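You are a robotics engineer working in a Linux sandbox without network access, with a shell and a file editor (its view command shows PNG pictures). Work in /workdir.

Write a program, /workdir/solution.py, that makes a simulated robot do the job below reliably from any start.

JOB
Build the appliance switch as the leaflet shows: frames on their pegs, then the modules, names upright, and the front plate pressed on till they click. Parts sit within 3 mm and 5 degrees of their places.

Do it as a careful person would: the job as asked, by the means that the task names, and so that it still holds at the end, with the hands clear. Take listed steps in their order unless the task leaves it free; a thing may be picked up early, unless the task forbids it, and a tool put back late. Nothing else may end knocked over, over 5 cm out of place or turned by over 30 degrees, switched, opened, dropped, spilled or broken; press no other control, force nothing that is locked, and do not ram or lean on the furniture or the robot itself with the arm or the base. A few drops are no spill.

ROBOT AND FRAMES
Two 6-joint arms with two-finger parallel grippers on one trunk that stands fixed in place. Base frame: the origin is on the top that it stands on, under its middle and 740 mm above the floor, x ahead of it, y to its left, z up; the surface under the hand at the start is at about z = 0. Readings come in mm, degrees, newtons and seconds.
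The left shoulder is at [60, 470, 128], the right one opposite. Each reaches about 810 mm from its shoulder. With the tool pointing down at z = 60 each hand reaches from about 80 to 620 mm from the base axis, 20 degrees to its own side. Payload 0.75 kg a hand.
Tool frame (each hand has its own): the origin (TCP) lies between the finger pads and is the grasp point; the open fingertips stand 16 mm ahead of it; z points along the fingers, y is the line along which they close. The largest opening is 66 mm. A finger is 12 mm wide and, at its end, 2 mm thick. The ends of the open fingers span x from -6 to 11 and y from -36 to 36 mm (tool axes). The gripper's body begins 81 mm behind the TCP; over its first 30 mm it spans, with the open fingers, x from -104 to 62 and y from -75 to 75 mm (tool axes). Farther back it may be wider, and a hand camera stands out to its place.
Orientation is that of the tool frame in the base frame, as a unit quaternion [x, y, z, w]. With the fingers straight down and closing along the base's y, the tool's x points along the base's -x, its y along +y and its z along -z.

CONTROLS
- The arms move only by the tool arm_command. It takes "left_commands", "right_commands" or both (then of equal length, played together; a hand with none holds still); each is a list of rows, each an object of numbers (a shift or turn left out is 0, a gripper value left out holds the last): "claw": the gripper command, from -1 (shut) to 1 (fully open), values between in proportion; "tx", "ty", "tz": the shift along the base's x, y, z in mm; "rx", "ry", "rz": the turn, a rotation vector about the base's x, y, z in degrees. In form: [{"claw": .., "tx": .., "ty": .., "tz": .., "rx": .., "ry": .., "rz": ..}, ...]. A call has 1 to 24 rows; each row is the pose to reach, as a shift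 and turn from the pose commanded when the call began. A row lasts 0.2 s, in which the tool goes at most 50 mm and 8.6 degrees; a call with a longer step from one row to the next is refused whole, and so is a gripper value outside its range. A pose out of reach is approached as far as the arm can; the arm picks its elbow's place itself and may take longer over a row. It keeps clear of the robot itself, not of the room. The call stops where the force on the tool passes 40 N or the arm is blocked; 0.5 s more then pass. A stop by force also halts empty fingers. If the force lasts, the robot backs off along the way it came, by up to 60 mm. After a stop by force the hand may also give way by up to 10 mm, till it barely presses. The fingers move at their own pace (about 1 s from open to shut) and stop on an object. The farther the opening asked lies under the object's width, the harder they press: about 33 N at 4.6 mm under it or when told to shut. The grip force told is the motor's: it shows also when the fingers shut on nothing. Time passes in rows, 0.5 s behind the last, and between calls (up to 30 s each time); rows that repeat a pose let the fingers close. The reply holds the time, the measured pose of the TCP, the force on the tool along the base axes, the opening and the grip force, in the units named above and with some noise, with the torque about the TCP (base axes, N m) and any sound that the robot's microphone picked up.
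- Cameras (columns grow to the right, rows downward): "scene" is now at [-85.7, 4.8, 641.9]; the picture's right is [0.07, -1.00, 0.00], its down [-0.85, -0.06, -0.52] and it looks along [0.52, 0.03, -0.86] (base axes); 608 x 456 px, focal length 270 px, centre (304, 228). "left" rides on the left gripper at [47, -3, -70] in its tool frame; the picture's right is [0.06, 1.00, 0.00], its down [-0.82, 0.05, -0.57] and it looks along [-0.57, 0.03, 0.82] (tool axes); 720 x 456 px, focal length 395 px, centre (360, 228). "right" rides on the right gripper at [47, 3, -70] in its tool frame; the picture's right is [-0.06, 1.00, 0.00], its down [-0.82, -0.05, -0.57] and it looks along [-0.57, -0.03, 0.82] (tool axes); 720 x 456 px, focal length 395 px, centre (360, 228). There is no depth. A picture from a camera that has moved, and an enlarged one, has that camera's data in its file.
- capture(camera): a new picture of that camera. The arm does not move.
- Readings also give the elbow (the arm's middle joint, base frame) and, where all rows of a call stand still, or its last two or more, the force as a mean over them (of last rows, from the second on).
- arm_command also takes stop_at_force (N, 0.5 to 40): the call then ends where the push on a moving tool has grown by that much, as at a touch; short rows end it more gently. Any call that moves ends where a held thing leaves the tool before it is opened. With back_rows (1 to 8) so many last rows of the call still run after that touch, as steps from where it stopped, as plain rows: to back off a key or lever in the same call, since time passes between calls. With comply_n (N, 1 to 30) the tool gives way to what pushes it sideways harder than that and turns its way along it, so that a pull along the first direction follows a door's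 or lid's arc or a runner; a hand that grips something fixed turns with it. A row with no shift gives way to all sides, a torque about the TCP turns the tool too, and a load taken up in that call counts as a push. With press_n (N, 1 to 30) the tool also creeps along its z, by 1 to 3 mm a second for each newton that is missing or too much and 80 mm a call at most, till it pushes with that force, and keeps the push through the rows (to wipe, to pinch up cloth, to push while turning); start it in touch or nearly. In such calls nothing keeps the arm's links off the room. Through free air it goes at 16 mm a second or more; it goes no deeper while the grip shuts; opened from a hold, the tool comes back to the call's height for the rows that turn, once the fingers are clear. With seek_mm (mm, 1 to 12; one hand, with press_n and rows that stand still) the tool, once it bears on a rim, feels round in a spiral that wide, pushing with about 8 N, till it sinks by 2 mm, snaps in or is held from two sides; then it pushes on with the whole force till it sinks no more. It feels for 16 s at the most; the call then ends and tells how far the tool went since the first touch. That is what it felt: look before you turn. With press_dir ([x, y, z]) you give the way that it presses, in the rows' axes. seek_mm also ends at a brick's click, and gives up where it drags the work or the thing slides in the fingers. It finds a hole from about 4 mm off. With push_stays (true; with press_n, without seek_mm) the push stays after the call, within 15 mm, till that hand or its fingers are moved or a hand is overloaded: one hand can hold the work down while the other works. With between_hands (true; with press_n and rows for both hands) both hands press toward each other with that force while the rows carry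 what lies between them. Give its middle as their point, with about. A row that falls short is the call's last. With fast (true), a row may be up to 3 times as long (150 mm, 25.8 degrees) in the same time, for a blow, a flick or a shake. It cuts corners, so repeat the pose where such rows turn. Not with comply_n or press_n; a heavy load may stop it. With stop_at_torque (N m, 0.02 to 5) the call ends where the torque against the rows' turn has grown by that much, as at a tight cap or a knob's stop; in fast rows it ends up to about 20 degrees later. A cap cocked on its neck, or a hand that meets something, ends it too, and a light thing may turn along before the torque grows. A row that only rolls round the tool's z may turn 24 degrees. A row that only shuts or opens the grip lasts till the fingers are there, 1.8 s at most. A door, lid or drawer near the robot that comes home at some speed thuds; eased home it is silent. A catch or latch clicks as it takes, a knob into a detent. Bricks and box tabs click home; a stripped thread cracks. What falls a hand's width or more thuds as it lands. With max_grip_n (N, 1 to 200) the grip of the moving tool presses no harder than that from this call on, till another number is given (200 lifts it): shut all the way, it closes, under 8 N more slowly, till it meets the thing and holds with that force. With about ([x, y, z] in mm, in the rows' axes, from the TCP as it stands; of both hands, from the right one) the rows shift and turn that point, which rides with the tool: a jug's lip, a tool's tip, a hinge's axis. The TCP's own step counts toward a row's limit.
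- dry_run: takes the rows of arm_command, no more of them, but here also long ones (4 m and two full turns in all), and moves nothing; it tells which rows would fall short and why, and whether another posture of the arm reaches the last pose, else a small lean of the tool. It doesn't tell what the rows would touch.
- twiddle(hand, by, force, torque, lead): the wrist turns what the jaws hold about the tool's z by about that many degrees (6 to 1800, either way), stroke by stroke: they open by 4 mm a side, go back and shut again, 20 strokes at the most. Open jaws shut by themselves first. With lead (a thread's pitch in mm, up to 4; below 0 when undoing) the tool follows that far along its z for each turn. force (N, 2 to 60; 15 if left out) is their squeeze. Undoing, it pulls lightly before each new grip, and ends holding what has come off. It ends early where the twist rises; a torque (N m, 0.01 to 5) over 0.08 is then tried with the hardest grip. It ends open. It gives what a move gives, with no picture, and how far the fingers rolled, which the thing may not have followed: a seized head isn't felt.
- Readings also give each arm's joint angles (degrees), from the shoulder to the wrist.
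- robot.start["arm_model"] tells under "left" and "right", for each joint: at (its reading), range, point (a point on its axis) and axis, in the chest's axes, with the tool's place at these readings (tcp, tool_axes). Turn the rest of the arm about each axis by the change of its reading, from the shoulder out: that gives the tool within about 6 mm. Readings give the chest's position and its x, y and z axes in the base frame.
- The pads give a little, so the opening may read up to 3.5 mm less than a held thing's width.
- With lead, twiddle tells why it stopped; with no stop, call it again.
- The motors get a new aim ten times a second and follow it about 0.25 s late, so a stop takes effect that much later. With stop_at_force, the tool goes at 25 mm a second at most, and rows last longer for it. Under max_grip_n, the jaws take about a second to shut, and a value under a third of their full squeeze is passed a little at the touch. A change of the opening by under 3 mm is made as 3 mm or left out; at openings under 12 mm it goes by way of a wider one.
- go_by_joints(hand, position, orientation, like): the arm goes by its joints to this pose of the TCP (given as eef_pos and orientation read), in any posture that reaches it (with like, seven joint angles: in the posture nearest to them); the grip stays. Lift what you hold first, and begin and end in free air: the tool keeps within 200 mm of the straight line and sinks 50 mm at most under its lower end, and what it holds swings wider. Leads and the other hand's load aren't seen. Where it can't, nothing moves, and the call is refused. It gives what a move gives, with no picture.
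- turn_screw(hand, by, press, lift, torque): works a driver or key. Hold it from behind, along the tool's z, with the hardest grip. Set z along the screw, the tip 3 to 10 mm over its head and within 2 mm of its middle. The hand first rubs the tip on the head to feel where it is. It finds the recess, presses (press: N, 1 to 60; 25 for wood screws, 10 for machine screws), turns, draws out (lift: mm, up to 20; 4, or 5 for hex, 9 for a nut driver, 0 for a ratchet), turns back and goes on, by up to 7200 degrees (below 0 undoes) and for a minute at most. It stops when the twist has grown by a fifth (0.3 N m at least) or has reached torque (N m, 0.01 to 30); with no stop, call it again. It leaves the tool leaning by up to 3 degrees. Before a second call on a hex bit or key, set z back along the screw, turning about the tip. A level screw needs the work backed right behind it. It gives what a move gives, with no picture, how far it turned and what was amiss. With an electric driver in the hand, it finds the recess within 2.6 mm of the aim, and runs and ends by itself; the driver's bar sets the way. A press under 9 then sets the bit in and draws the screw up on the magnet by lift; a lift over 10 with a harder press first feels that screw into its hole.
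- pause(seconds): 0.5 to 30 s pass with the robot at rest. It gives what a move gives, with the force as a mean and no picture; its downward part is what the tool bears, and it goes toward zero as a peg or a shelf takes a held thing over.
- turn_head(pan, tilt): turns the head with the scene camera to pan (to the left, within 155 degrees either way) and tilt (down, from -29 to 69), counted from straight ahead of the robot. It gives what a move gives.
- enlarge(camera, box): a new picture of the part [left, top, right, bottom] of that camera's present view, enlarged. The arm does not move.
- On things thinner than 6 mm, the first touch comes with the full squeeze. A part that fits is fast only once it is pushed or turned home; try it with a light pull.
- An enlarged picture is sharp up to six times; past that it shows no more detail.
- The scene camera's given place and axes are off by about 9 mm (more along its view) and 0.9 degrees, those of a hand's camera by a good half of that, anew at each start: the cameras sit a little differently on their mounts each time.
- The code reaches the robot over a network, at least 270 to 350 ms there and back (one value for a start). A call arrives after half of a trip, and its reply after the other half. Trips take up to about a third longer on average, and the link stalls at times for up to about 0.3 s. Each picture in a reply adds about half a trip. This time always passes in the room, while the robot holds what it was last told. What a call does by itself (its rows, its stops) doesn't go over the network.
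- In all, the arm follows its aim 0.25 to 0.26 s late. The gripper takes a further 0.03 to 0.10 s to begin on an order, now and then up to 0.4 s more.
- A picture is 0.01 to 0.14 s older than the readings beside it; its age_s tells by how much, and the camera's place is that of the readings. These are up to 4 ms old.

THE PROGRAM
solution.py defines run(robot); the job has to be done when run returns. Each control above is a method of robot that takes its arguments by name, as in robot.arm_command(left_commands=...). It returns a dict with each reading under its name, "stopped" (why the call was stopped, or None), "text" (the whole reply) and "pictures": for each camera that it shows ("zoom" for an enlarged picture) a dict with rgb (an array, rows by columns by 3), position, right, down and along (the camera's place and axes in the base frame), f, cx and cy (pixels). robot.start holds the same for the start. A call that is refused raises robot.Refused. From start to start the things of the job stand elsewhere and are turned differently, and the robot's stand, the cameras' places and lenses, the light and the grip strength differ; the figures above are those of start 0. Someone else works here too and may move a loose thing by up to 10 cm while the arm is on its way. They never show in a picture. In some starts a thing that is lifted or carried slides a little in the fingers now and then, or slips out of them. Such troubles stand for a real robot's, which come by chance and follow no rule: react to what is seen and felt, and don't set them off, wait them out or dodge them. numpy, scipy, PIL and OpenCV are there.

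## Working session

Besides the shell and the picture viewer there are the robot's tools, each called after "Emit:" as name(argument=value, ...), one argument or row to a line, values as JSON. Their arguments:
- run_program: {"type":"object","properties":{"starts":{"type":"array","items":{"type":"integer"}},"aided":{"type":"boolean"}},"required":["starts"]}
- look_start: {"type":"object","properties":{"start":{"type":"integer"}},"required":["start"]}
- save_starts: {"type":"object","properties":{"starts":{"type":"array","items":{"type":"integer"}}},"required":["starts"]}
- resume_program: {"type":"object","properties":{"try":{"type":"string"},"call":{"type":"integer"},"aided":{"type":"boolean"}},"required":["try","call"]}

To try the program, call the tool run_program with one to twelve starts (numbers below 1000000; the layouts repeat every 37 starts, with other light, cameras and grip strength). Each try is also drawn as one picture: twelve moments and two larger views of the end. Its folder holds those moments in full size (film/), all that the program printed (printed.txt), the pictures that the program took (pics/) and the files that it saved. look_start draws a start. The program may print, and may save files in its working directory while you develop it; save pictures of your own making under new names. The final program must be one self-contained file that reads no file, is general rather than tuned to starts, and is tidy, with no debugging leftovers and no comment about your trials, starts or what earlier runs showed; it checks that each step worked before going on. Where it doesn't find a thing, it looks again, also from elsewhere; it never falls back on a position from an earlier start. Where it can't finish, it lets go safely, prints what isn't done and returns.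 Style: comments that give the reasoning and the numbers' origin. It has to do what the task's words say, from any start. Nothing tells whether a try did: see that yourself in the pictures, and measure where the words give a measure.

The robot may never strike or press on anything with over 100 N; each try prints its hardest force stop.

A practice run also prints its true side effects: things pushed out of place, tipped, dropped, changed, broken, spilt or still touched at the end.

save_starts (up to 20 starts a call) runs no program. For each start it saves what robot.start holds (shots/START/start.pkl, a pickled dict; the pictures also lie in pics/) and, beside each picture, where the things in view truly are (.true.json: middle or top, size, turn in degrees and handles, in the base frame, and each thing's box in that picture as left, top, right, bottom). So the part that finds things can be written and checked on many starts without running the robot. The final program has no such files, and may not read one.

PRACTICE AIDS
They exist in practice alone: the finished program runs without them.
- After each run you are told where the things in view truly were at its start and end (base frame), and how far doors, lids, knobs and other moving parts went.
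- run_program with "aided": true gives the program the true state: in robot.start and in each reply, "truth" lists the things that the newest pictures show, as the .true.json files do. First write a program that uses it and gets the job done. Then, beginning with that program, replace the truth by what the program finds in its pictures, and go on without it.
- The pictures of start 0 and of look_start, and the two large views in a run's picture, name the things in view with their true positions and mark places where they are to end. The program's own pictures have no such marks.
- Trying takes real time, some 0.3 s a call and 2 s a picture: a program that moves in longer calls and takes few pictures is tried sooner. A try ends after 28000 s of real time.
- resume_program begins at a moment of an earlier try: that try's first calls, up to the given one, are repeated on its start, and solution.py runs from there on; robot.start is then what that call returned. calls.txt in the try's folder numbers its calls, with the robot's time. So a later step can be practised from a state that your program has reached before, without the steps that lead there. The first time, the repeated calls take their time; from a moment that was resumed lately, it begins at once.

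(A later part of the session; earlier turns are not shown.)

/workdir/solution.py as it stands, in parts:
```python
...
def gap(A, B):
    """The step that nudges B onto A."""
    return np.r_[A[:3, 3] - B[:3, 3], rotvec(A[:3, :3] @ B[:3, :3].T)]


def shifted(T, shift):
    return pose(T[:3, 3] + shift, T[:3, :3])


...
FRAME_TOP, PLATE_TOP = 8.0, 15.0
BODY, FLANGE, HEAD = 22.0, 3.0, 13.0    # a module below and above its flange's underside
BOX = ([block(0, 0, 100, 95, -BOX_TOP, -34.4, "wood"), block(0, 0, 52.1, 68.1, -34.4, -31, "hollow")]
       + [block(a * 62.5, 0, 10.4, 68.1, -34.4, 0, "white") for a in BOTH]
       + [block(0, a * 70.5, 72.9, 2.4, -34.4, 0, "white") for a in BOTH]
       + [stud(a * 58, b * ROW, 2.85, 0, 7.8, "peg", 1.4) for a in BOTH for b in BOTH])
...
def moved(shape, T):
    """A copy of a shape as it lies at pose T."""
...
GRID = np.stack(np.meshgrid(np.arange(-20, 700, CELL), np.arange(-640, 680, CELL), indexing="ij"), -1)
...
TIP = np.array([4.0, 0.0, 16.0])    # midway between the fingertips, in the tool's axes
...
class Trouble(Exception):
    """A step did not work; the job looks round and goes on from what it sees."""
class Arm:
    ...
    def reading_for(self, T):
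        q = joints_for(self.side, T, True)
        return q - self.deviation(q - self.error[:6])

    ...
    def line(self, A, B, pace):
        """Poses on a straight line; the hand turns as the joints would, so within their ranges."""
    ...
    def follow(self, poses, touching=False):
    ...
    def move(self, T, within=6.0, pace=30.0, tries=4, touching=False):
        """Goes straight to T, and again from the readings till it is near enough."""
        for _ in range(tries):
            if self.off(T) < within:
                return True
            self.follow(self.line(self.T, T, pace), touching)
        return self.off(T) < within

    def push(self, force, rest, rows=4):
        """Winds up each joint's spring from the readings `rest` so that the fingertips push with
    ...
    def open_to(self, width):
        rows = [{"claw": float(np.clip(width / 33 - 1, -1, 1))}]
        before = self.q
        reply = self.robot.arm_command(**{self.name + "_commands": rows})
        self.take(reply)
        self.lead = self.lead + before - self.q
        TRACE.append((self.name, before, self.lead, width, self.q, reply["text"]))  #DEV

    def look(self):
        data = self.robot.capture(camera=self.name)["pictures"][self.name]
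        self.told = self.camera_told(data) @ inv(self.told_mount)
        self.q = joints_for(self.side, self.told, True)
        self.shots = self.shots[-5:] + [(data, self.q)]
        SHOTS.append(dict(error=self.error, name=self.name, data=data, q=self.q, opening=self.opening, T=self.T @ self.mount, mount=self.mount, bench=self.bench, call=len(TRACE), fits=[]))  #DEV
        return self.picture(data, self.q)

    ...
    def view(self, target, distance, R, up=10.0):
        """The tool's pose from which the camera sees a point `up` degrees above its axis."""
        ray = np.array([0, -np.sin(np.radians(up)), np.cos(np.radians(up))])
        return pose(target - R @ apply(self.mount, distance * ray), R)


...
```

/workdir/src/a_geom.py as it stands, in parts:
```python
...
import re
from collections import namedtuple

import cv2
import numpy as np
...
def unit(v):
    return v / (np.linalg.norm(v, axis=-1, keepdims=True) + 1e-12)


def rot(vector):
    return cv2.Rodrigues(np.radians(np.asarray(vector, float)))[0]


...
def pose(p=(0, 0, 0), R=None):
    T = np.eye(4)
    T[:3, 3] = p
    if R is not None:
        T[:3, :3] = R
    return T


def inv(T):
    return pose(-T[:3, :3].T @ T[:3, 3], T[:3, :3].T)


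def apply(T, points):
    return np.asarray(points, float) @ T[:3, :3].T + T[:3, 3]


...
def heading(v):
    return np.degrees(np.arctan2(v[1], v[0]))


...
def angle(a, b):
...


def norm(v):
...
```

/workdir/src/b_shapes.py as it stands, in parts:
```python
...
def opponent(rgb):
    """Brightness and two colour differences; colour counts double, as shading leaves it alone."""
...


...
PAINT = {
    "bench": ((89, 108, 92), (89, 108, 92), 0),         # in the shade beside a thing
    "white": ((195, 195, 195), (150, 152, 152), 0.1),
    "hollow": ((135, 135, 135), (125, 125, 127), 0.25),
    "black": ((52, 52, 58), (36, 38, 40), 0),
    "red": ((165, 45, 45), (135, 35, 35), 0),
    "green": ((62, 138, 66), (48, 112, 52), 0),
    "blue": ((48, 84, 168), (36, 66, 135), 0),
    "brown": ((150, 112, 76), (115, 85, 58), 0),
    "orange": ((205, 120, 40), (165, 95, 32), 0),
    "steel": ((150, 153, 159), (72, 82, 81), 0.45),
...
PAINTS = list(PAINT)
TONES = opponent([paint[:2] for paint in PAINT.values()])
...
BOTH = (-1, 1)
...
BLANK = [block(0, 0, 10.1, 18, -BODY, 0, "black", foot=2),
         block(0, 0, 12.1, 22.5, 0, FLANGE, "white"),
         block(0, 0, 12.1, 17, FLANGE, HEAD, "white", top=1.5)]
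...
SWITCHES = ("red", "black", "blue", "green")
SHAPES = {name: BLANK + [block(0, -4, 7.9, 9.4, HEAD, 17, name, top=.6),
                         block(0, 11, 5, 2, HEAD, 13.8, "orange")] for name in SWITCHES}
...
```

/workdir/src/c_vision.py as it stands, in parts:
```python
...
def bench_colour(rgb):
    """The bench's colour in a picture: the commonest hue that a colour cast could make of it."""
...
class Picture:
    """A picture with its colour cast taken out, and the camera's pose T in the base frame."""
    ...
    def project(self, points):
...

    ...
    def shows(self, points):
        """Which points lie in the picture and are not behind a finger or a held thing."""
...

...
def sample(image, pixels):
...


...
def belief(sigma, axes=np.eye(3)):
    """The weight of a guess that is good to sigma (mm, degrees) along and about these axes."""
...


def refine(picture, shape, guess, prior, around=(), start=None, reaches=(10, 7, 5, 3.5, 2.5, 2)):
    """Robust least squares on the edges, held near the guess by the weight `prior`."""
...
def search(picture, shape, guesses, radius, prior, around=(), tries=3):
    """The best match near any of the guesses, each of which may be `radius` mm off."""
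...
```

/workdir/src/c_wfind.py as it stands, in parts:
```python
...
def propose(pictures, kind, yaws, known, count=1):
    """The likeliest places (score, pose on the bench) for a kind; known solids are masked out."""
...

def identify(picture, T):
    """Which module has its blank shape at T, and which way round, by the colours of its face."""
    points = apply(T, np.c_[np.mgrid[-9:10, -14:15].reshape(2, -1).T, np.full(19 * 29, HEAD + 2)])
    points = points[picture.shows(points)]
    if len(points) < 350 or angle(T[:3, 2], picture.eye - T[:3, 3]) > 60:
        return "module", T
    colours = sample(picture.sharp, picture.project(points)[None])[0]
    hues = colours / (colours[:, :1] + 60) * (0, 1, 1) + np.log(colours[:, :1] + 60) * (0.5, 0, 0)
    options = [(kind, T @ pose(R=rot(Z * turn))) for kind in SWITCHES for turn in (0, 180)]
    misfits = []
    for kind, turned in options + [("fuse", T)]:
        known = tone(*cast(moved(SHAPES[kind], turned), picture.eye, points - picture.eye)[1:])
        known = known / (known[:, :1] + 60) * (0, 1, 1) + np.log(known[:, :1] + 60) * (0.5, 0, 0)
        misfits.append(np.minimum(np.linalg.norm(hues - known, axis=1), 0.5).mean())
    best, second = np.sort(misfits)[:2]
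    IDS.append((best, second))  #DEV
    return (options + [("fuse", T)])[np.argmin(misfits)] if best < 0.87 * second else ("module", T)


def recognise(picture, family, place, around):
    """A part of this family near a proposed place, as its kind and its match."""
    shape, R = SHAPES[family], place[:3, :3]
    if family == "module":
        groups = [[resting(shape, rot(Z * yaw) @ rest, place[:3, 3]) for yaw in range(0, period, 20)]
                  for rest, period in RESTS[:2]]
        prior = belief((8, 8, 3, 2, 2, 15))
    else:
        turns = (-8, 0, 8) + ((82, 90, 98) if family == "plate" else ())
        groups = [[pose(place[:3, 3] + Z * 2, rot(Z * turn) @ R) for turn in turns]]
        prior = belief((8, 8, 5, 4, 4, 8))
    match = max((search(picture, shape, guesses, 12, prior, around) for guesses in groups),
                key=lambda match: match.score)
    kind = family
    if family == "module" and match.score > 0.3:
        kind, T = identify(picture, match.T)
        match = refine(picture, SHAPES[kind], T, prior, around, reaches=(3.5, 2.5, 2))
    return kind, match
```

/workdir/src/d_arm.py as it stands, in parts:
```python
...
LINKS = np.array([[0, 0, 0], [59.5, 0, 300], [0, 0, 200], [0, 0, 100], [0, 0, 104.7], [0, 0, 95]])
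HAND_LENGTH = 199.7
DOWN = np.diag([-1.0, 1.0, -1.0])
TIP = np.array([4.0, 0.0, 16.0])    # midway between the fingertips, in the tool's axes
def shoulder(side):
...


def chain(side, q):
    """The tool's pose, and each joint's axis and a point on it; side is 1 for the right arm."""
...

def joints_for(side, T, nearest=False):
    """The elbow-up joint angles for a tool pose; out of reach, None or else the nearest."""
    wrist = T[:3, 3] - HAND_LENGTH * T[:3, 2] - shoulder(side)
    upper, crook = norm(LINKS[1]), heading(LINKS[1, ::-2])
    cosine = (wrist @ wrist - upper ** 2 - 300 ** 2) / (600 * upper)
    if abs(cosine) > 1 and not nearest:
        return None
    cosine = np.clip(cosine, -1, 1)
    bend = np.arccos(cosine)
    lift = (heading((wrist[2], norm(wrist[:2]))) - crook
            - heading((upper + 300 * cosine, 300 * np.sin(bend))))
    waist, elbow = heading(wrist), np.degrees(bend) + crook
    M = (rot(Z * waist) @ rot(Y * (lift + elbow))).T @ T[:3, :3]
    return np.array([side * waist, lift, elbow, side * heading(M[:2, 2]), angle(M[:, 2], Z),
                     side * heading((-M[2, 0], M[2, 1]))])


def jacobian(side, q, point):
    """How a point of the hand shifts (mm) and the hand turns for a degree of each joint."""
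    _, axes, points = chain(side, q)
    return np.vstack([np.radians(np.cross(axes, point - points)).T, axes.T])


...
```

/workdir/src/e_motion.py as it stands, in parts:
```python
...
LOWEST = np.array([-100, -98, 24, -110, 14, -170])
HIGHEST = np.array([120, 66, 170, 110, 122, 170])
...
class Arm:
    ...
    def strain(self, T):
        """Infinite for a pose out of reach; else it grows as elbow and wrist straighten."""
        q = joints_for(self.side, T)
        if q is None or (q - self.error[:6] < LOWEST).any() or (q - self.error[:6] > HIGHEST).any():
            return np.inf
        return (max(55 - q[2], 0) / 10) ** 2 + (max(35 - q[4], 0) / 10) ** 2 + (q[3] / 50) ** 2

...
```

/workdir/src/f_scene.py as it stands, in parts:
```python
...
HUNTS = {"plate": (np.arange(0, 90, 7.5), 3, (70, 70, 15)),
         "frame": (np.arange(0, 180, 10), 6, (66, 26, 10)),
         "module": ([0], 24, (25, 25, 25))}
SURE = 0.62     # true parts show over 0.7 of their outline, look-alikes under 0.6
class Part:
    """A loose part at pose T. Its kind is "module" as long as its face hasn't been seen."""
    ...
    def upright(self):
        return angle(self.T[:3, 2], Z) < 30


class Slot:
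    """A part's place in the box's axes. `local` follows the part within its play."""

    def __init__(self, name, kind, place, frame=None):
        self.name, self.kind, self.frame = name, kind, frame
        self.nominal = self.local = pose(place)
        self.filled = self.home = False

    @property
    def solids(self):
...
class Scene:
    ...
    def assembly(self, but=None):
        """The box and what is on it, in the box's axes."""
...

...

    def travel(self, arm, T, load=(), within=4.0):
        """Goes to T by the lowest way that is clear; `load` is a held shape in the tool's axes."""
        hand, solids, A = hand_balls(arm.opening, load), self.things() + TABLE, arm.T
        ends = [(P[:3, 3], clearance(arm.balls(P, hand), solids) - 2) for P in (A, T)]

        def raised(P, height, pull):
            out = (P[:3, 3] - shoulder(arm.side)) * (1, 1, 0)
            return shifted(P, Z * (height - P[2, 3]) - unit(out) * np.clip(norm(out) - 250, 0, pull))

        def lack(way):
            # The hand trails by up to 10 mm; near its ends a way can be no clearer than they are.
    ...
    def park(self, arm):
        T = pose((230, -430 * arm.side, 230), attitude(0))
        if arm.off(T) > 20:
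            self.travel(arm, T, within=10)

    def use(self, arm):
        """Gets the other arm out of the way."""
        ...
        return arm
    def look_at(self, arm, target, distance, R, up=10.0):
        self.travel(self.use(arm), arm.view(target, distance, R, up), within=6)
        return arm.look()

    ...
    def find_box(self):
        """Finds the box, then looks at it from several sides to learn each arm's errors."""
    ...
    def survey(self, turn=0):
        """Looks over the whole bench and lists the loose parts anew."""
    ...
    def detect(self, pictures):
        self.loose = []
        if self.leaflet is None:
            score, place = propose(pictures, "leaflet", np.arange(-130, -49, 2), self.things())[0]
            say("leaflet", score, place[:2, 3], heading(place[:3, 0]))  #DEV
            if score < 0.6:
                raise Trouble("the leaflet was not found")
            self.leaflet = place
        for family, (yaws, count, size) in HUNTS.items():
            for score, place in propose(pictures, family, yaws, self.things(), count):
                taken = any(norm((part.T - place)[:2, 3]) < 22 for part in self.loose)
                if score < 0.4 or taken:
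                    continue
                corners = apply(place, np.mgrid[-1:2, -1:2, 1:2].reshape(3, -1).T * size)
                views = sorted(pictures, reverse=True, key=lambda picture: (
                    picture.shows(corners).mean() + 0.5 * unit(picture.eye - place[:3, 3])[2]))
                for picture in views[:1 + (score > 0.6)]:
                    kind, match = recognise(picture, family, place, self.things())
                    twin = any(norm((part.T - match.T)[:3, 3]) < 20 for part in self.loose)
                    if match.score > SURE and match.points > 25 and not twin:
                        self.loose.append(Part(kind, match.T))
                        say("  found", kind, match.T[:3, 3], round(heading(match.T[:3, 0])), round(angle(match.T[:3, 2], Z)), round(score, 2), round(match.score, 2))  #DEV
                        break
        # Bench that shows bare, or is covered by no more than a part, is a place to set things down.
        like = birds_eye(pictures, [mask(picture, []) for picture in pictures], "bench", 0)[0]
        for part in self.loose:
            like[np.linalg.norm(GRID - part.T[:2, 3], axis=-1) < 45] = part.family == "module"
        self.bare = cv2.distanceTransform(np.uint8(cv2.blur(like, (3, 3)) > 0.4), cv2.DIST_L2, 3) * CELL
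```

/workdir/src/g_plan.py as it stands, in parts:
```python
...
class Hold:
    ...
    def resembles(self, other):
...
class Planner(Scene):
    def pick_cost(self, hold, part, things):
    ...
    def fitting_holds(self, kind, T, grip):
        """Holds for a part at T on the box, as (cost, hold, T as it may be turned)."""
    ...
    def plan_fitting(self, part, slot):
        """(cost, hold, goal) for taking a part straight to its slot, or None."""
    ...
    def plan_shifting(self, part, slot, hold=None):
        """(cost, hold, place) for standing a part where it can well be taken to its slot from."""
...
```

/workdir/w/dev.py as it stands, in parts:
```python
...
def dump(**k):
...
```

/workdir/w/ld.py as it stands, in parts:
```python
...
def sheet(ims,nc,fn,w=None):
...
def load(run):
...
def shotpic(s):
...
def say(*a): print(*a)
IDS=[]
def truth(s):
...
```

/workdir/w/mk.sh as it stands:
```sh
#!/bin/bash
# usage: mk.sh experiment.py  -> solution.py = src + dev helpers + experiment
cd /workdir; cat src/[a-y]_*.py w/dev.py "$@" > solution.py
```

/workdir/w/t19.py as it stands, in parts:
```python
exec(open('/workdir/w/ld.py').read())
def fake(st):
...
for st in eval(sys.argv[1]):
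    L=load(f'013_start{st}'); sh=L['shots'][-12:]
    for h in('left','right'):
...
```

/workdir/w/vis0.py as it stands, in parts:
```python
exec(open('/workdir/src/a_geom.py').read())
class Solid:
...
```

```bash
cd /workdir; cat > w/t20.py <<'E'
exec(open('/workdir/w/ld.py').read())
# colours of module faces in survey pictures
acc={}; store=[]
for st in (1,4,5,9,28,30,34):
    L=load(f'013_start{st}'); sh=L['shots'][-12:]
    for h in('left','right'):
        b=np.median([bench_colour(s['data']['rgb']) for s in L['shots'] if s['name']==h],0)
        for s in sh:
            if s['name']==h: s['bench']=b
    ps=[shotpic(s) for s in sh[:4]]
    for t in truth(st):
        if 'module' not in t['name'] or t['tilt']>5: continue
        kind=t['name'].split()[0]; T=pose((*t['centre'][:2],22),rot(Z*t['yaw']))
        for p in ps:
            if p.shows(apply(T,np.mgrid[-1:2,-1:2,1:2].reshape(3,-1).T*(16,26,10))).mean()<1: continue
            m=search(p,SHAPES[kind],[T],14,belief((8,8,3,2,2,5)))
            if m.score<.7: continue
            store.append((st,kind,p,m.T))
            def col(x0,x1,y0,y1,z): return np.median(sample(p.rgb,p.project(apply(m.T,np.stack(np.meshgrid(np.linspace(x0,x1,8),np.linspace(y0,y1,8),[z]),-1).reshape(-1,3)))[None])[0],0)
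            if kind=='fuse': acc.setdefault('brown',[]).append(col(-4,4,4,10,14.3))
            else:
                acc.setdefault(kind,[]).append(col(-6,6,0,4,17)); acc.setdefault('orange',[]).append(col(-3,3,10.5,11.5,13.8))
            acc.setdefault('white',[]).append(col(9,10,-12,12,13))
for k,v in acc.items(): print(k,len(v),np.median(v,0),np.std(v,0),PAINT[k][0])
ims=[]
for st,kind,p,T in store[::2][:48]:
    g=np.stack(np.meshgrid(np.arange(-16,16,.25),np.arange(24,-24,-.25),[15]),-1)[:,:,0]
    IDS[:]=[]; k,_=identify(p,T)
    im=np.clip(sample(p.rgb,p.project(apply(T,g))),0,255).astype('u1')[...,::-1].copy(); cv2.putText(im,'%d %s %.2f'%(st,k[:3],IDS[0][0]/IDS[0][1] if IDS else 0),(2,14),0,.45,(0,255,255),1); ims.append(im)
sheet(ims,12,'w/a.png')
pickle.dump([(st,k,dict(T=p.T,f=p.f,centre=p.centre,rgb=p.rgb.astype('f2'),size=p.size),T) for st,k,p,T in store],open('w/faces.pkl','wb'))
E
python3 w/t20.py
```

```text
red 16 [163.44  56.26  51.59] [8.03 7.43 8.26] (165, 45, 45)
orange 45 [186.07 108.87  49.58] [12.57  8.52 17.19] (205, 120, 40)
white 69 [186.23 183.95 177.79] [31.32 28.24 22.57] (195, 195, 195)
brown 24 [140.19 108.17  76.17] [11.53  9.73  8.14] (150, 112, 76)
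green 10 [ 70.33 132.41  75.05] [3.12 7.81 3.2 ] (62, 138, 66)
blue 15 [ 53.38  89.37 150.36] [10.06  7.48  7.81] (48, 84, 168)
black 4 [45.94 45.22 43.4 ] [6.01 6.11 5.81] (52, 52, 58)
```

View /workdir/w/a.png

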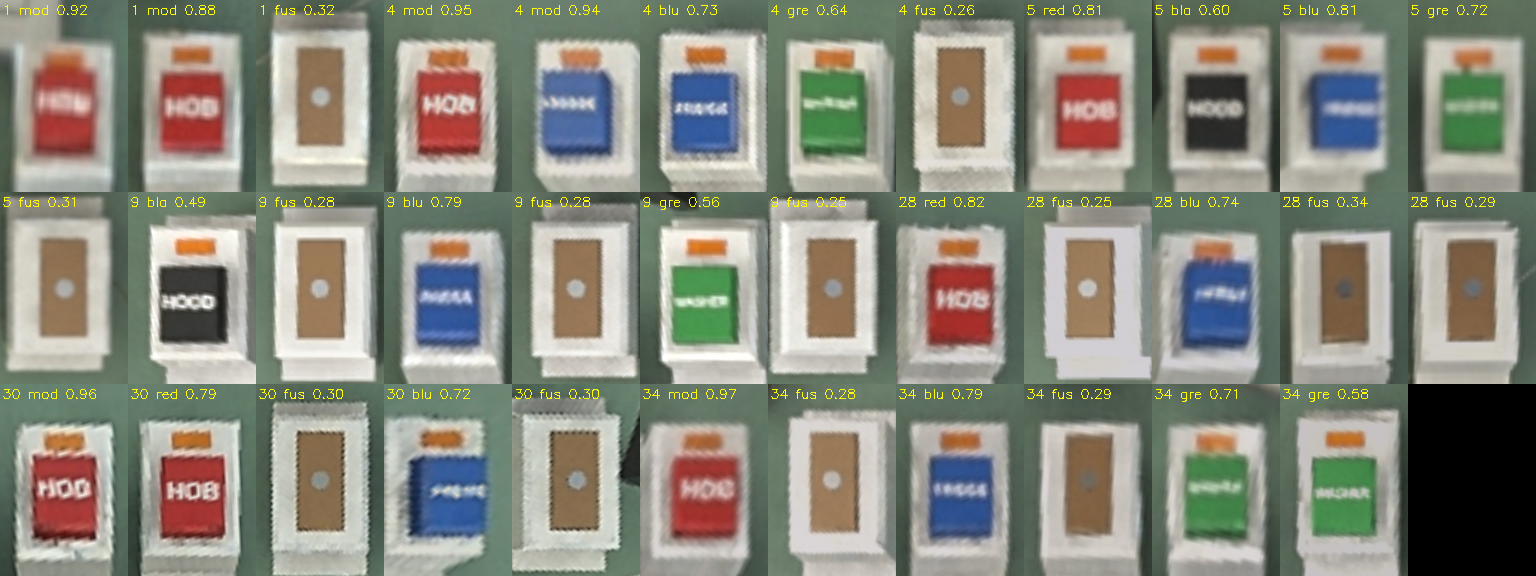

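```bash
cd /workdir; python3 - <<'E'
s=open('src/c_wfind.py').read()
old=s[s.index("def identify("):s.index("def recognise(")]
new='''def identify(picture, T):
    """Which module has its blank shape at T, and which way round, by the colours of its face."""
    def hue(colours):
        bright = colours[..., :1] + 60
        return colours / bright * (0, 1, 1) + np.log(bright) * (0.35, 0, 0)

    def patch(y0, y1):
        points = apply(T, np.mgrid[-4:5, y0:y1 + 1, 16:17].reshape(3, -1).T)
        colours = sample(picture.sharp, picture.project(points)[None])[0]
        return hue(np.median(colours, axis=0)) if picture.shows(points).all() else np.full(3, np.nan)
    middle, ahead, behind = patch(-5, 5), patch(7, 12), patch(-12, -7)
    misfits = [norm(middle - hue(TONES[PAINTS.index(paint), 0])) for paint in SWITCHES + ("brown",)]
    best, second = np.sort(misfits)[:2]
    kind = (SWITCHES + ("fuse",))[np.argmin(misfits)]
    # A rocker runs on to one end of the face; the lamp is at the other.
    lamp = norm(ahead - middle) - norm(behind - middle)
    IDS.append((best, second, lamp))  #DEV
    if (angle(T[:3, 2], picture.eye - T[:3, 3]) < 60 and best < 0.6 * second
            and (kind == "fuse" or abs(lamp) > 0.12)):
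        return kind, T @ pose(R=rot(Z * 180 * (kind != "fuse" and lamp < 0)))
    return "module", T


'''
open('src/c_wfind.py','w').write(s.replace(old,new))
s=open('src/b_shapes.py').read()
s=s.replace('"red": ((165, 45, 45)','"red": ((165, 52, 50)').replace('"green": ((62, 138, 66)','"green": ((66, 135, 72)').replace('"blue": ((48, 84, 168)','"blue": ((51, 87, 156)').replace('"brown": ((150, 112, 76)','"brown": ((144, 110, 76)').replace('"orange": ((205, 120, 40)','"orange": ((195, 114, 45)')
open('src/b_shapes.py','w').write(s)

s=open('src/d_arm.py').read()
old=s[s.index("def joints_for("):s.index("def jacobian(")]
new='''def joints_for(side, T, nearest=False):
    """The elbow-up joint angles for a tool pose; out of reach, None or else the nearest."""
    x, y, z = (T[:3, 3] - HAND_LENGTH * T[:3, 2] - shoulder(side)).tolist()
    cosine = (x * x + y * y + z * z - UPPER ** 2 - FORE ** 2) / (2 * UPPER * FORE)
    if abs(cosine) > 1 and not nearest:
        return None
    bend = acos(min(max(cosine, -1), 1))
    lift = atan2(hypot(x, y), z) - CROOK - atan2(FORE * sin(bend), UPPER + FORE * cos(bend))
    waist, elbow = atan2(y, x), bend + CROOK
    c, s, C, S = cos(waist), sin(waist), cos(lift + elbow), sin(lift + elbow)
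    M = (np.array([[c * C, s * C, -S], [-s, c, 0], [c * S, s * S, C]]) @ T[:3, :3]).tolist()
    return np.degrees([side * waist, lift, elbow, side * atan2(M[1][2], M[0][2]),
                       atan2(hypot(M[0][2], M[1][2]), M[2][2]), side * atan2(M[2][1], -M[2][0])])


'''
s=s.replace(old,new).replace("HAND_LENGTH = 199.7\n","UPPER, CROOK, FORE, HAND_LENGTH = hypot(59.5, 300), atan2(59.5, 300), 300.0, 199.7\n")
open('src/d_arm.py','w').write(s)
s=open('src/a_geom.py').read()
s=s.replace("from collections import namedtuple\n","from collections import namedtuple\nfrom math import acos, atan2, cos, hypot, sin\n"); open('src/a_geom.py','w').write(s)
s=open('src/e_motion.py').read()
s=s.replace('''        if q is None or (q - self.error[:6] < LOWEST).any() or (q - self.error[:6] > HIGHEST).any():
''','''        if q is None or (np.clip(q - self.error[:6], LOWEST, HIGHEST) != q - self.error[:6]).any():
''') if 0 else s
open('src/e_motion.py','w').write(s)

s=open('src/f_scene.py').read()
old=s[s.index("        for family, (yaws, count, size) in HUNTS"):s.index("        # Bench that shows bare")]
new='''        for family, (yaws, count, size) in HUNTS.items():
            things, found = self.things(), []
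            for score, place in propose(pictures, family, yaws, things, count):
                corners = apply(place, np.mgrid[-1:2, -1:2, 1:2].reshape(3, -1).T * size)
                views = sorted(pictures, reverse=True, key=lambda picture: (
                    picture.shows(corners).mean() + 0.5 * unit(picture.eye - place[:3, 3])[2]))
                # A likely place gets a second chance in the next best picture.
                for picture in views[:int(score > 0.4) + int(score > 0.6)]:
                    kind, match = recognise(picture, family, place, things)
                    if match.score > SURE and match.points > 25:
                        found.append((match.score, Part(kind, match.T)))
                        break
            for score, part in sorted(found, key=lambda entry: -entry[0]):
                if not any(other.covers(part.T[:3, 3]) for other in self.loose):
                    self.loose.append(part)
                    say("  found", part.kind, part.T[:3, 3], round(heading(part.T[:3, 0])), round(angle(part.T[:3, 2], Z)), round(score, 2))  #DEV
'''
s=s.replace(old,new)
s=s.replace('''        return angle(self.T[:3, 2], Z) < 30
''','''        return angle(self.T[:3, 2], Z) < 30

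    def covers(self, point):
        """Whether a point lies over the part, so that a second match there is an echo of it."""
        return (np.abs(apply(inv(self.T), point))[:2] < HUNTS[self.family][2][:2]).all() and (
            norm(point - self.T[:3, 3]) < 20 or self.family != "module")
''')
open('src/f_scene.py','w').write(s)
E
cat > w/t21.py <<'E'
exec(open('/workdir/w/ld.py').read())
R=[]
for st,k,d,T in pickle.load(open('w/faces.pkl','rb')):
    p=Picture.__new__(Picture); p.__dict__.update(d); p.rgb=p.rgb.astype('f4'); p.blockers=[]; p.sharp=cv2.GaussianBlur(opponent(p.rgb),(0,0),.7)
    m=refine(p,BLANK,T,belief((8,8,3,2,2,5)))
    IDS[:]=[]; kk,T2=identify(p,m.T); b,s,l=IDS[0]; R.append((k,kk,round(b/s,2),round(l,2)))
for k in SWITCHES+('fuse',): print(k,[r[1:] if r[1]!=k else r[2:] for r in R if r[0]==k])
q=np.array([20,5,100,10,72,30.]); print(joints_for(1,chain(1,q)[0]),joints_for(-1,chain(-1,q)[0]))
E
python3 w/t21.py | sed 's/np.float64//g'; python3 w/t19.py "[1,9,28,30,34]" | sed 's/np.float64//g' | grep -v direct
```

```text
red [('fuse', (0.41), -0.19), ('fuse', (0.38), -0.42), ('fuse', (0.38), -0.36), ('fuse', (0.48), -0.27), ('module', (0.67), -0.23), ('fuse', (0.38), -0.37), ('module', (0.91), -0.06), ('fuse', (0.51), -0.19), ('fuse', (0.45), -0.34), ('module', (0.96), -0.07), ('fuse', (0.43), 0.02), ('fuse', (0.37), -0.23), ('fuse', (0.4), -0.25), ('fuse', (0.53), -0.18), ('fuse', (0.35), -0.41), ('module', (0.97), -0.12)]
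black [((0.52), 0.14), ((0.37), 0.25), ((0.33), 0.37), ((0.42), 0.22)]
blue [('module', (0.79), 0.33), ((0.58), 0.6), ((0.3), 0.82), ('module', (0.87), 0.22), ((0.58), 0.5), ((0.36), 0.72), ('module', (0.95), 0.36), ('module', (0.77), 0.43), ((0.44), 0.65), ('module', (0.83), 0.32), ((0.58), 0.46), ((0.4), 0.56), ('module', (0.99), 0.39), ('module', (0.76), 0.47), ((0.44), 0.69)]
green [('module', (0.62), 0.22), ((0.42), 0.37), ((0.14), 0.56), ((0.59), 0.25), ((0.32), 0.39), ((0.45), 0.32), ((0.19), 0.5), ((0.58), 0.28), ((0.39), 0.41), ((0.23), 0.49)]
fuse [((0.2), 0.0), ((0.2), -0.0), ((0.13), 0.01), ((0.09), -0.01), ((0.18), 0.02), ((0.15), -0.01), ((0.04), 0.01), ((0.16), 0.01), ((0.17), 0.01), ((0.2), -0.02), ((0.12), 0.0), ((0.21), 0.01), ((0.18), 0.08), ((0.12), -0.02), ((0.16), -0.03), ((0.2), 0.0), ((0.15), 0.0), ((0.21), -0.02), ((0.33), -0.03), ((0.25), 0.01), ((0.29), 0.01), ((0.2), -0.01), ((0.1), 0.09), ((0.08), -0.01)]
[ 20.   5. 100.  10.  72.  30.] [ 20.   5. 100.  10.  72.  30.]
START 1 [291.29  39.51]
leaflet 0.8985981017337114 [460. -28.] -92.0
  found plate [332.03 489.08  -0.27] 97 0 0.75
  found frame [429.17 265.9    0.53] 98 0 0.91
  found frame [137.2  191.02  -0.54] 89 1 0.86
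  found module [ 178.89 -332.82   14.68] 22 83 0.94
  found fuse [ 213.97 -246.13   26.84] 97 0 0.93
  found module [ 166.08 -122.31   25.31] 70 1 0.91
  found module [ 323.39 -114.18   11.97] 94 83 0.89
  found module [ 406.37 -100.09   24.5 ] 76 1 0.82
  found module [ 330.12 -314.31   16.31] 148 84 0.8
  found module [116.35 -26.62  12.75] -57 84 0.77
detect 19.007962465286255
START 9 [292.58  38.77]
leaflet 0.9072551125923334 [428. -12.] -98.0
  found plate [277.66 456.6    2.56] 168 0 0.7
  found frame [428.82 283.61   0.75] 52 1 0.95
  found frame [240.87 250.18   8.32] 86 1 0.91
  found fuse [ 132.86 -190.71   24.31] 54 0 0.9
  found blue [ 411.33 -303.76   23.29] -118 0 0.89
  found fuse [ 231.32 -192.82   22.77] 88 6 0.89
  found fuse [ 232.48 -319.92   24.23] 122 0 0.87
  found black [ 332.42 -113.08   23.8 ] -85 0 0.87
  found green [ 359.27 -159.53   24.79] -92 0 0.83
  found fuse [133.22 -92.3   24.36] 128 0 0.81
  found module [ 334.89 -257.01   13.66] -141 84 0.78
detect 20.22208285331726
START 28 [238.42 -10.59]
leaflet 0.9170429854911292 [404. -24.] -88.0
  found plate [338.28 428.5    1.25] 102 0 0.8
  found frame [ 90.62 196.5    0.25] 93 1 0.94
  found frame [189.07 268.04   6.41] 100 5 0.88
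  found fuse [ 112.73 -149.03   25.33] 87 0 0.92
  found fuse [ 284.58 -306.11   23.59] 83 2 0.88
  found module [ 364.87 -301.03   24.16] 101 0 0.88
  found blue [ 405.8  -375.57   22.73] -84 0 0.85
  found black [ 310.73 -164.51   24.82] -83 2 0.85
  found module [ 296.37 -235.68   14.2 ] -108 83 0.83
  found module [ 212.26 -238.56   14.36] 120 87 0.83
  found fuse [ 194.55 -310.47   26.72] 86 1 0.82
detect 14.40749192237854
START 30 [292.52 -60.37]
leaflet 0.9368980978284647 [464. -20.] -82.0
  found plate [280.09 400.24   0.14] 177 0 0.74
  found frame [362.38 131.66   7.54] 82 5 0.87
  found frame [259.66 197.89   6.58] 92 8 0.85
  found module [ 351.86 -290.37   13.43] 25 84 0.96
  found fuse [ 249.4  -222.85   24.02] 117 0 0.9
  found fuse [ 261.18 -451.61   24.71] 91 0 0.88
  found fuse [ 266.77 -336.07   23.94] 113 0 0.87
  found blue [ 393.59 -411.26   22.2 ] -52 0 0.87
  found fuse [ 181.4  -300.31   23.  ] 92 2 0.87
  found module [ 364.32 -203.38   14.26] -115 84 0.82
  found fuse [ 434.29 -327.15   23.58] 71 1 0.69
detect 20.155536890029907
START 34 [246.91  41.66]
leaflet 0.9276350813415084 [432. -28.] -96.00000000000001
  found plate [413.96 499.6   -0.42] 168 0 0.82
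  found frame [170.84 250.64   6.62] 93 11 0.86
  found frame [330.55 235.59   4.54] 92 10 0.79
  found fuse [ 278.31 -192.29   27.39] 95 1 0.86
  found blue [ 372.77 -329.07   24.89] -113 0 0.86
  found module [ 224.27 -120.37   16.  ] -99 84 0.86
  found fuse [ 135.64 -103.25   25.23] 113 0 0.85
  found green [ 351.91 -178.21   27.33] -78 1 0.84
  found module [ 322.57 -250.53   29.54] 112 3 0.82
  found module [  99.36 -178.99   15.38] -172 84 0.78
  found module [ 329.85 -115.92   15.76] 174 83 0.72
detect 17.40947389602661
```

```bash
cd /workdir; python3 - <<'E'
s=open('src/c_wfind.py').read()
old=s[s.index("def identify("):s.index("def recognise(")]
new='''def identify(picture, T):
    """Which module has its blank shape at T, and which way round, by the two ends of its face.

    A switch has its rocker at one end and its lamp at the other; a fuse is brown at both.
    """
    def hue(colour):
        return colour / (colour[0] + 60) * (0, 1, 1) + np.log(colour[0] + 60) * 0.35 * X

    def misfit(end, paint):
        points = apply(T, np.mgrid[-3:4, 8:12, 15:16].reshape(3, -1).T * (1, end, 1))
        seen = np.median(sample(picture.sharp, picture.project(points)[None])[0], axis=0)
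        # Blur mixes in some of the white round about, more so at the narrow lamp.
        known, white = TONES[PAINTS.index(paint), 0], TONES[PAINTS.index("white"), 0]
        return min(norm(hue(seen) - hue(known + share * (white - known)))
                   for share in np.linspace(0, 0.6 if paint == "orange" else 0.15, 7))
    options = sorted([(misfit(-end, kind) + misfit(end, "orange"), kind, end)
                      for kind in SWITCHES for end in BOTH]
                     + [(misfit(-1, "brown") + misfit(1, "brown"), "fuse", 1)])
    best, kind, end = options[0]
    IDS.append((best, options[1][0], end))  #DEV
    shown = picture.shows(apply(T, [(x, y, 15) for x in (-5, 5) for y in (-12, 12)])).all()
    if shown and angle(T[:3, 2], picture.eye - T[:3, 3]) < 60 and best < 0.7 * options[1][0]:
        return kind, T @ pose(R=rot(Z * 90 * (1 - end)))
    return "module", T


'''
open('src/c_wfind.py','w').write(s.replace(old,new))
E
python3 w/t21.py | sed 's/np.float64//g'
```

```text
red [(0.13, 1), (0.14, 1), (0.18, 1), (0.15, 1), (0.17, 1), (0.1, 1), (0.11, 1), (0.14, 1), (0.18, 1), (0.21, 1), (0.32, 1), (0.06, 1), (0.09, 1), (0.07, 1), (0.14, 1), (0.21, 1)]
black [(0.3, 1), (0.29, 1), (0.28, 1), (0.26, 1)]
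blue [(0.19, 1), (0.1, 1), (0.1, 1), (0.1, 1), (0.12, 1), (0.12, 1), (0.24, 1), (0.07, 1), (0.13, 1), (0.16, 1), (0.15, 1), (0.14, 1), (0.18, 1), (0.16, 1), (0.1, 1)]
green [(0.1, 1), (0.06, 1), (0.15, 1), (0.12, 1), (0.1, 1), (0.06, 1), (0.15, 1), (0.05, 1), (0.08, 1), (0.12, 1)]
fuse [(0.19, 1), (0.04, 1), (0.07, 1), (0.01, 1), (0.05, 1), (0.04, 1), (0.06, 1), (0.07, 1), (0.03, 1), (0.15, 1), (0.02, 1), (0.08, 1), (0.23, 1), (0.1, 1), (0.16, 1), (0.2, 1), (0.13, 1), (0.21, 1), (0.21, 1), (0.13, 1), (0.11, 1), (0.06, 1), (0.15, 1), (0.04, 1)]
[ 20.   5. 100.  10.  72.  30.] [ 20.   5. 100.  10.  72.  30.]
```

```bash
cd /workdir; cat > src/h_job.py <<'E'


# ---------------------------------------------------------------------------------------------
# The job. Each pass of the main loop does one thing for the first slot that isn't done, and any
# trouble leads back to that loop with empty hands.
# ---------------------------------------------------------------------------------------------

# How far above its seat a part first meets something: a frame its pegs, a module the frame, and
# the fingers that hold the plate the modules' heads.
ENTRY = {"frame": 7.8, "module": BODY, "plate": 11.5}
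# Aims (mm) for further tries at a place, in case the pictures are a little off.
DITHER = [(0, 0), (0, 0), (1.1, 0), (-1.1, 0), (0, 1.1), (0, -1.1)]
HARDEST = 34.0      # N; the robot stops and backs off at 40


def height(arm, T):
    """How far the fingertips are above where tool pose T has them."""
    return (apply(arm.T, TIP) - apply(T, TIP))[2]


def lower(arm, T, floor):
    """Goes down toward T in 4 mm steps, which press with under 10 N, to a height or a standstill."""
    stalls = 0
    while height(arm, T) > floor and stalls < 2:
        before = height(arm, T)
        arm.follow(arm.line(arm.T, shifted(T, Z * (before - 4)), 2), touching=True)
        stalls = stalls + 1 if height(arm, T) > before - 1 else 0
        status(arm, "down", T)  #DEV
    return height(arm, T)


def press(arm, T, hardest, floor=-np.inf):
    """Pushes straight down, harder each time that nothing gives, and tells whether it clicked."""
    clicks, force = arm.clicks, 8.0
    while arm.clicks == clicks and force <= hardest and height(arm, T) > floor:
        before = height(arm, T)
        arm.push(-force * Z, arm.reading_for(shifted(T, Z * before)))
        status(arm, "%d N" % force, T)  #DEV
        if arm.force > HARDEST:
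            break
        force += 4 * (height(arm, T) > before - 2)
    return arm.clicks > clicks


class Job(Planner):
    def __init__(self, robot):
        super().__init__(robot)
        self.hold = None        # the hold in use
        self.part = None        # the part in the fingers, if any
        self.held = None        # that part's pose in the tool's axes
        self.surveys = 0

    @property
    def load(self):
        return moved(SHAPES[self.part.kind], self.held)

    def look_at_held(self):
        """Sees how the part sits in the fingers now; it may slide along them and tip between them."""
        arm, shape = self.hold.arm, SHAPES[self.part.kind]
        picture, T, things = arm.look(), arm.T, self.things()
        prior = belief((4, 1.5, 4, 2, 8, 3), T[:3, :3])
        match = refine(picture, shape, T @ self.held, prior, things)
        if match.score < 0.65:
            guesses = [T @ pose(TIP + Z * slide, rot(Y * tip)) @ pose(-TIP) @ self.held
                       for slide in (0, 4) for tip in (-12, 0, 12)]
            match = max(match, search(picture, shape, guesses, 6, prior, things),
                        key=lambda match: match.score)
        note("held", shape, match)  #DEV
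        say("   held", round(match.score, 2), gap(inv(T) @ match.T, self.held))  #DEV
        if match.score < 0.4:
            raise Trouble("the %s is not seen in the fingers" % self.part.kind)
        self.held = inv(T) @ match.T
        picture.blockers += moved(shape, match.T)
        return picture

    def sight_assembly(self, picture, slot, last=None):
        """The box's pose as this picture has it, and as it would be judging by the slot's row alone:
        a frame has 0.9 mm of play on its pegs, as much as a module may miss its window by."""
        shape = self.assembly(slot)
        if last is None:
            match = search(picture, shape, [self.box], 9, belief((4, 4, 3, 0.7, 0.7, 0.7)))
        else:
            match = refine(picture, shape, last, belief((1.5, 1.5, 1, 0.4, 0.4, 0.4)))
        note("box", shape, match)  #DEV
        say("   box", round(match.score, 2), match.points, gap(match.T, self.box))  #DEV
        if match.score < 0.3:
            if last is None:
                raise Trouble("the box is not seen from over the %s's place" % slot.name)
            match.T = last
        if slot.frame is None:
            return match.T, match.T
        row = [solid for other in self.slots if slot.frame in (other, other.frame)
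               and other is not slot for solid in other.solids]
        fine = refine(picture, row, match.T, belief((0.7, 0.7, 0.3, 0.2, 0.2, 0.5)),
                      moved(BOX, match.T), reaches=(4, 3, 2.5, 2))
        note("row", row, fine)  #DEV
        say("   row", round(fine.score, 2), fine.points, gap(fine.T, match.T))  #DEV
        return match.T, fine.T

    def close_on(self, T):
        """Brings the open fingers along their own line to tool pose T, and shuts them."""
        arm, grip = self.hold.arm, self.hold.grip
        arm.move(T @ pose((0, 0, -16)), 1.5, 15, tries=3)
        arm.move(T, 1.0, 5, tries=3, touching=True)
        status(arm, "at grasp", T)  #DEV
        if arm.off(T) > 3.5:
            raise Trouble("the fingers do not get round the part")
        arm.open_to(0)
        status(arm, "shut", T)  #DEV
        if not self.gripping():
            raise Trouble("the fingers shut to %.0f mm, not %.0f" % (arm.opening, grip.width))

    def gripping(self):
        return -4.5 < self.hold.arm.opening - self.hold.grip.width < 2

    def let_go(self):
        """Takes the load off, opens a little and draws the fingers back along their own line."""
        arm = self.hold.arm
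        self.part = None
        arm.push(0 * Z, arm.q)
        T = arm.T
        if arm.opening > 5:
            arm.open_to(max(arm.opening, self.hold.grip.loose))
        arm.move(T @ pose((0, 0, -14)), 4, 5, tries=1, touching=True)
        arm.move(T @ BACK, 8, tries=1)

    def take(self, hold, part):
        """Picks a part up, unless a close look shows that it isn't as planned for."""
        arm, shape = self.use(hold.arm), SHAPES[part.kind]
        part.failed.append(hold)
        self.travel(arm, part.T @ hold.tool @ BACK, opening=hold.grip.wide)
        picture, things = arm.look(), self.things(part)
        match = search(picture, shape, [part.T], 16, belief((8, 8, 4, 2, 2, 5)), things)
        note("part", shape, match)  #DEV
        change = gap(match.T, part.T)
        say("   part", round(match.score, 2), match.points, change)  #DEV
        if match.score < 0.55:
            self.loose = []
            raise Trouble("the %s is no longer where it was" % part.kind)
        planned = part.kind, self.pick_cost(hold, part, things)
        # Most of the change is the arm's own error hereabouts, which the neighbours share.
        for other in self.loose:
            if norm((other.T - match.T)[:3, 3]) < 110 and norm(change[:3]) < 15:
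                other.T = shifted(other.T, change[:3])
        part.T = match.T
        if part.family == "module" and part.upright:
            kind, T = identify(picture, part.T)
            if kind == "module":
                if part.kind == "module":
                    raise Trouble("a module's face is not made out")
            elif kind != part.kind or angle(T[:3, 0], part.T[:3, 0]) > 90:
                part.kind, part.T, part.failed = kind, T, []
                say("   it is", kind)  #DEV
                return False
        if norm(change[3:]) > 12 or self.pick_cost(hold, part, self.things(part)) > planned[1] + 5:
            part.failed.pop()
            return False
        self.hold, T = hold, part.T @ hold.tool
        self.close_on(T)
        self.loose.remove(part)
        self.part, self.held = part, inv(hold.tool)
        arm.move(shifted(T, Z * 10), 4, 5, tries=1, touching=True)
        arm.move(shifted(T, Z * 28), 6, 12, tries=1)
        self.look_at_held()
        return True

    def set_down(self, place):
        arm, part = self.hold.arm, self.part
        self.travel(arm, shifted(place @ inv(self.held), Z * 25), self.load)
        self.look_at_held()
        T = place @ inv(self.held)
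        arm.move(shifted(T, Z * 9), 2, 8, tries=2)
        if lower(arm, T, -12) > 9:
            arm.move(shifted(T, Z * 30), 6, 8, tries=1, touching=True)
            self.bare[np.linalg.norm(GRID - place[:2, 3], axis=-1) < 60] = 0
            raise Trouble("something lies where the %s was to be set down" % part.kind)
        part.T, part.failed, part.moves = arm.T @ self.held, [], part.moves + 1
        self.loose.append(part)
        self.let_go()

    def insert(self, slot, goal):
        """Lines the held part up over its slot by pictures, and lowers it; where it meets a rim
        it is lifted and lined up again."""
        arm, part, entry = self.hold.arm, self.part, ENTRY[self.part.family]
        local = inv(self.box) @ goal
        self.travel(arm, shifted(goal @ inv(self.held), Z * (entry + 28)), self.load, 2)
        box, row = self.sight_assembly(self.look_at_held(), slot)
        for aside in DITHER:
            arm.move(shifted(row @ local @ inv(self.held), Z * (entry + 4)), 1.2, 8, tries=3)
            box, row = self.sight_assembly(self.look_at_held(), slot, box)
            T = row @ pose((*aside, 0)) @ local @ inv(self.held)
            arm.move(shifted(T, Z * (entry + 2)), 0.6, 3, tries=6)
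            status(arm, "aligned", T)  #DEV
            if part.family == "plate":
                break
            floor = entry - 5 if part.family == "module" else 1.5
            if lower(arm, T, floor) > floor:
                press(arm, T, 12, floor)
            if height(arm, T) < floor + 1:
                break
            arm.follow([shifted(T, Z * (entry + 4))], touching=True)
        else:
            raise Trouble("the %s does not go in" % slot.name)
        slot.filled, self.part = True, None
        if part.family == "module":
            slot.home = press(arm, T, HARDEST) and height(arm, T) < 3
        self.let_go()
        self.inspect(arm, slot, box)

    def inspect(self, arm, slot, box=None):
        """Measures how a slot's part sits. One that is off its place counts as loose again."""
        picture, shape = arm.look(), SHAPES[slot.kind]
        box, row = self.sight_assembly(picture, slot, box)
        lifts = (0,) if slot.home else {"frame": (0, 8), "plate": (0, 4, 9)}.get(slot.kind, (0, 7, 14))
        match = search(picture, shape, [shifted(row @ slot.nominal, Z * lift) for lift in lifts], 6,
                       belief((3, 3, 4, 3, 3, 3)), moved(self.assembly(slot), box))
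        note("placed", shape, match)  #DEV
        off = gap(inv(row) @ match.T, slot.nominal)
        say("   placed", round(match.score, 2), match.points, off, slot.home)  #DEV
        in_line = match.score > 0.4 and norm(off[:2]) < 2.5 and norm(off[3:]) < 4
        if slot.kind == "frame":
            slot.home = in_line and off[2] < 2 and norm(off[3:]) < 2.5
        if slot.home:
            slot.local = slot.nominal
        elif slot.kind != "frame" and (in_line or slot.frame is not None):
            slot.local = inv(row) @ match.T if match.score > 0.4 else shifted(slot.nominal, Z * 8)
        else:
            slot.filled, slot.local = False, slot.nominal
            self.loose.append(Part(slot.kind, match.T))
            raise Trouble("the %s does not sit right" % slot.name)
        return row

    def push_home(self, slot):
        """Presses a part that is in its slot: the plate with shut fingers on its middle bar, a
        module by the ends of its head, so that its rocker isn't touched."""
        grip = Grip(0, PLATE_TOP, 0, 50, 0) if slot.kind == "plate" else FITTING["module"]
        holds = self.fitting_holds(slot.kind, self.box @ slot.nominal, grip)
        if not holds:
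            raise Trouble("no arm reaches the %s" % slot.name)
        _, hold, goal = min(holds, key=lambda option: option[0] + 4 * sum(
            option[1].resembles(other) for other in slot.tried))
        slot.tried.append(hold)
        arm, tool = self.use(hold.arm), inv(self.box @ slot.nominal) @ goal @ hold.tool
        self.travel(arm, self.box @ slot.local @ tool @ BACK, opening=grip.wide, within=2)
        row = self.inspect(arm, slot)
        self.hold, T = hold, row @ slot.nominal @ tool
        if slot.kind == "plate":
            arm.open_to(0)
            arm.move(shifted(T, Z * (slot.local[2, 3] + 6)), 1.2, 8)
            lower(arm, T, -3)
        else:
            self.close_on(row @ slot.local @ tool)
        slot.home = press(arm, T, HARDEST) and height(arm, T) < 3
        self.let_go()
        arm.open_to(grip.wide)
        self.inspect(arm, slot)

    def advance(self, slot):
        """Does the next thing for a slot."""
        if slot.filled:
            return self.push_home(slot)
        parts = [part for part in self.loose if part.kind == slot.kind]
        if slot.frame is not None and not parts:
            parts = [part for part in self.loose if part.kind == "module"]
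        if not parts:
            self.surveys += 1
            return self.survey(self.surveys - 1)
        part = min(parts, key=lambda part: (len(part.failed), not part.upright,
                                            norm((part.T - self.box)[:2, 3])))
        direct = self.plan_fitting(part, slot)
        shift = None if direct and direct[0] < 5 else self.plan_shifting(part, slot)
        say(slot.name, ":", part.kind, part.T[:3, 3], "direct", direct and (round(direct[0], 1), direct[1].arm.name, direct[1].flip, direct[1].lean), "shift", shift and (round(shift[0], 1), shift[1].arm.name, shift[1].grip.width, shift[1].flip, shift[1].lean, shift[2][:2, 3], round(heading(shift[2][:3, 0]))), "call", len(TRACE), "shot", len(SHOTS))  #DEV
        if direct and (not shift or direct[0] < shift[0] + 3 + 3 * part.moves):
            if self.take(direct[1], part):
                self.insert(slot, direct[2])
        elif not shift:
            self.loose = []
            raise Trouble("no hold was found for the %s" % part.kind)
        elif self.take(shift[1], part):
            self.set_down(shift[2])

    def recover(self, slot):
        """Empties the hand: what it still holds is set down, and what it has lost is looked for."""
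        if self.part is not None:
            self.hold.arm.open_to(0)
            if self.gripping():
                plan = self.plan_shifting(self.part, slot, self.hold)
                if plan is None:
                    raise Trouble("there is no place to set the %s down" % self.part.kind)
                return self.set_down(plan[2])
            self.loose = []
        if self.hold is not None:
            self.let_go()

    def build(self):
        self.find_box()
        for slot in self.slots:
            for _ in range(30):
                try:
                    if self.hold is not None:
                        self.recover(slot)
                        self.hold = None
                    self.advance(slot)
                    self.hold = None
                except Trouble as trouble:
                    print("%s: %s" % (slot.name, trouble))
                if slot.home:
                    break
            else:
                return


def run(robot):
    job = Job(robot)
    try:
        job.build()
        for arm in job.arms:
            job.park(arm)
    except Trouble as trouble:
        print(trouble)
    finally: dump(box=job.box, leaflet=job.leaflet)  #DEV
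    missing = [slot.name for slot in job.slots if not slot.home]
    print("Not done: " + ", ".join(missing) if missing else "The switch is built.")
E
python3 - <<'E'
s=open('/workdir/src/f_scene.py').read()
s=s.replace('''    def travel(self, arm, T, load=(), within=4.0):
        """Goes to T by the lowest way that is clear; `load` is a held shape in the tool's axes."""
''','''    def travel(self, arm, T, load=(), within=4.0, opening=None):
        """Goes to T by the lowest way that is clear; `load` is a held shape in the tool's axes."""
        if opening is not None and abs(arm.opening - opening) > 2:
            arm.open_to(opening)
''')
s=s.replace("        self.filled = self.home = False\n","        self.filled = self.home = False\n        self.tried = []         # the holds with which it has been pressed\n")
s=s.replace("        self.travel(self.use(arm), arm.view(target, distance, R, up), within=6)","        self.travel(self.use(arm), arm.view(target, distance, R, up), within=6, opening=66)")
s=s.replace("            self.travel(arm, T, within=10)","            self.travel(arm, T, within=10)")
open('/workdir/src/f_scene.py','w').write(s)
E
cat > w/dev.py <<'E'


import pickle
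np.set_printoptions(precision=1,suppress=True,linewidth=200,legacy='1.25')
TRACE=[];SHOTS=[];IDS=[];LOG=[]
def dump(**k):
    shots=[dict(s,data=dict(s['data'],rgb=cv2.imencode('.jpg',s['data']['rgb'],[1,95,cv2.IMWRITE_JPEG_SAMPLING_FACTOR,cv2.IMWRITE_JPEG_SAMPLING_FACTOR_444])[1])) for s in SHOTS]
    for s in shots: s['fits']=[(t,[vars(x) for x in sh],T,sc) for t,sh,T,sc in s.get('fits',[])]
    pickle.dump(dict(trace=TRACE,shots=shots,**k),open('log.pkl','wb'))
    open('log.txt','w').write('\n'.join(LOG)+'\n')
def note(tag,shape,m):
    if SHOTS: SHOTS[-1]['fits'].append((tag,list(shape),m.T,m.score))
def say(*a): LOG.append(' '.join(map(str,a))+('  #%d'%(len(SHOTS)-1) if str(a[0]).startswith('   ') else ''))
_print=print
def print(*a): say('!!',*a); _print(*a)
def status(a,tag,ref):
    t=TRACE[-1][-1].split('\n'); f=[l for l in t if l.startswith(a.name+'_wrist_force')]
    g=gap(a.T,ref); g[:3]=apply(a.T,TIP)-apply(ref,TIP)
    LOG.append('     %s %s F%s o%s c%d %s'%(tag,g,f[-1].split(':')[1],a.opening,len(TRACE),[l for l in t if l.startswith('heard')] or ''))
E
w/mk.sh; python3 -c "
import solution"; python3 -c "import numpy; print(numpy.__version__)"; python3 -m pyflakes solution.py 2>/dev/null | head
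```

```text
2.3.5
```

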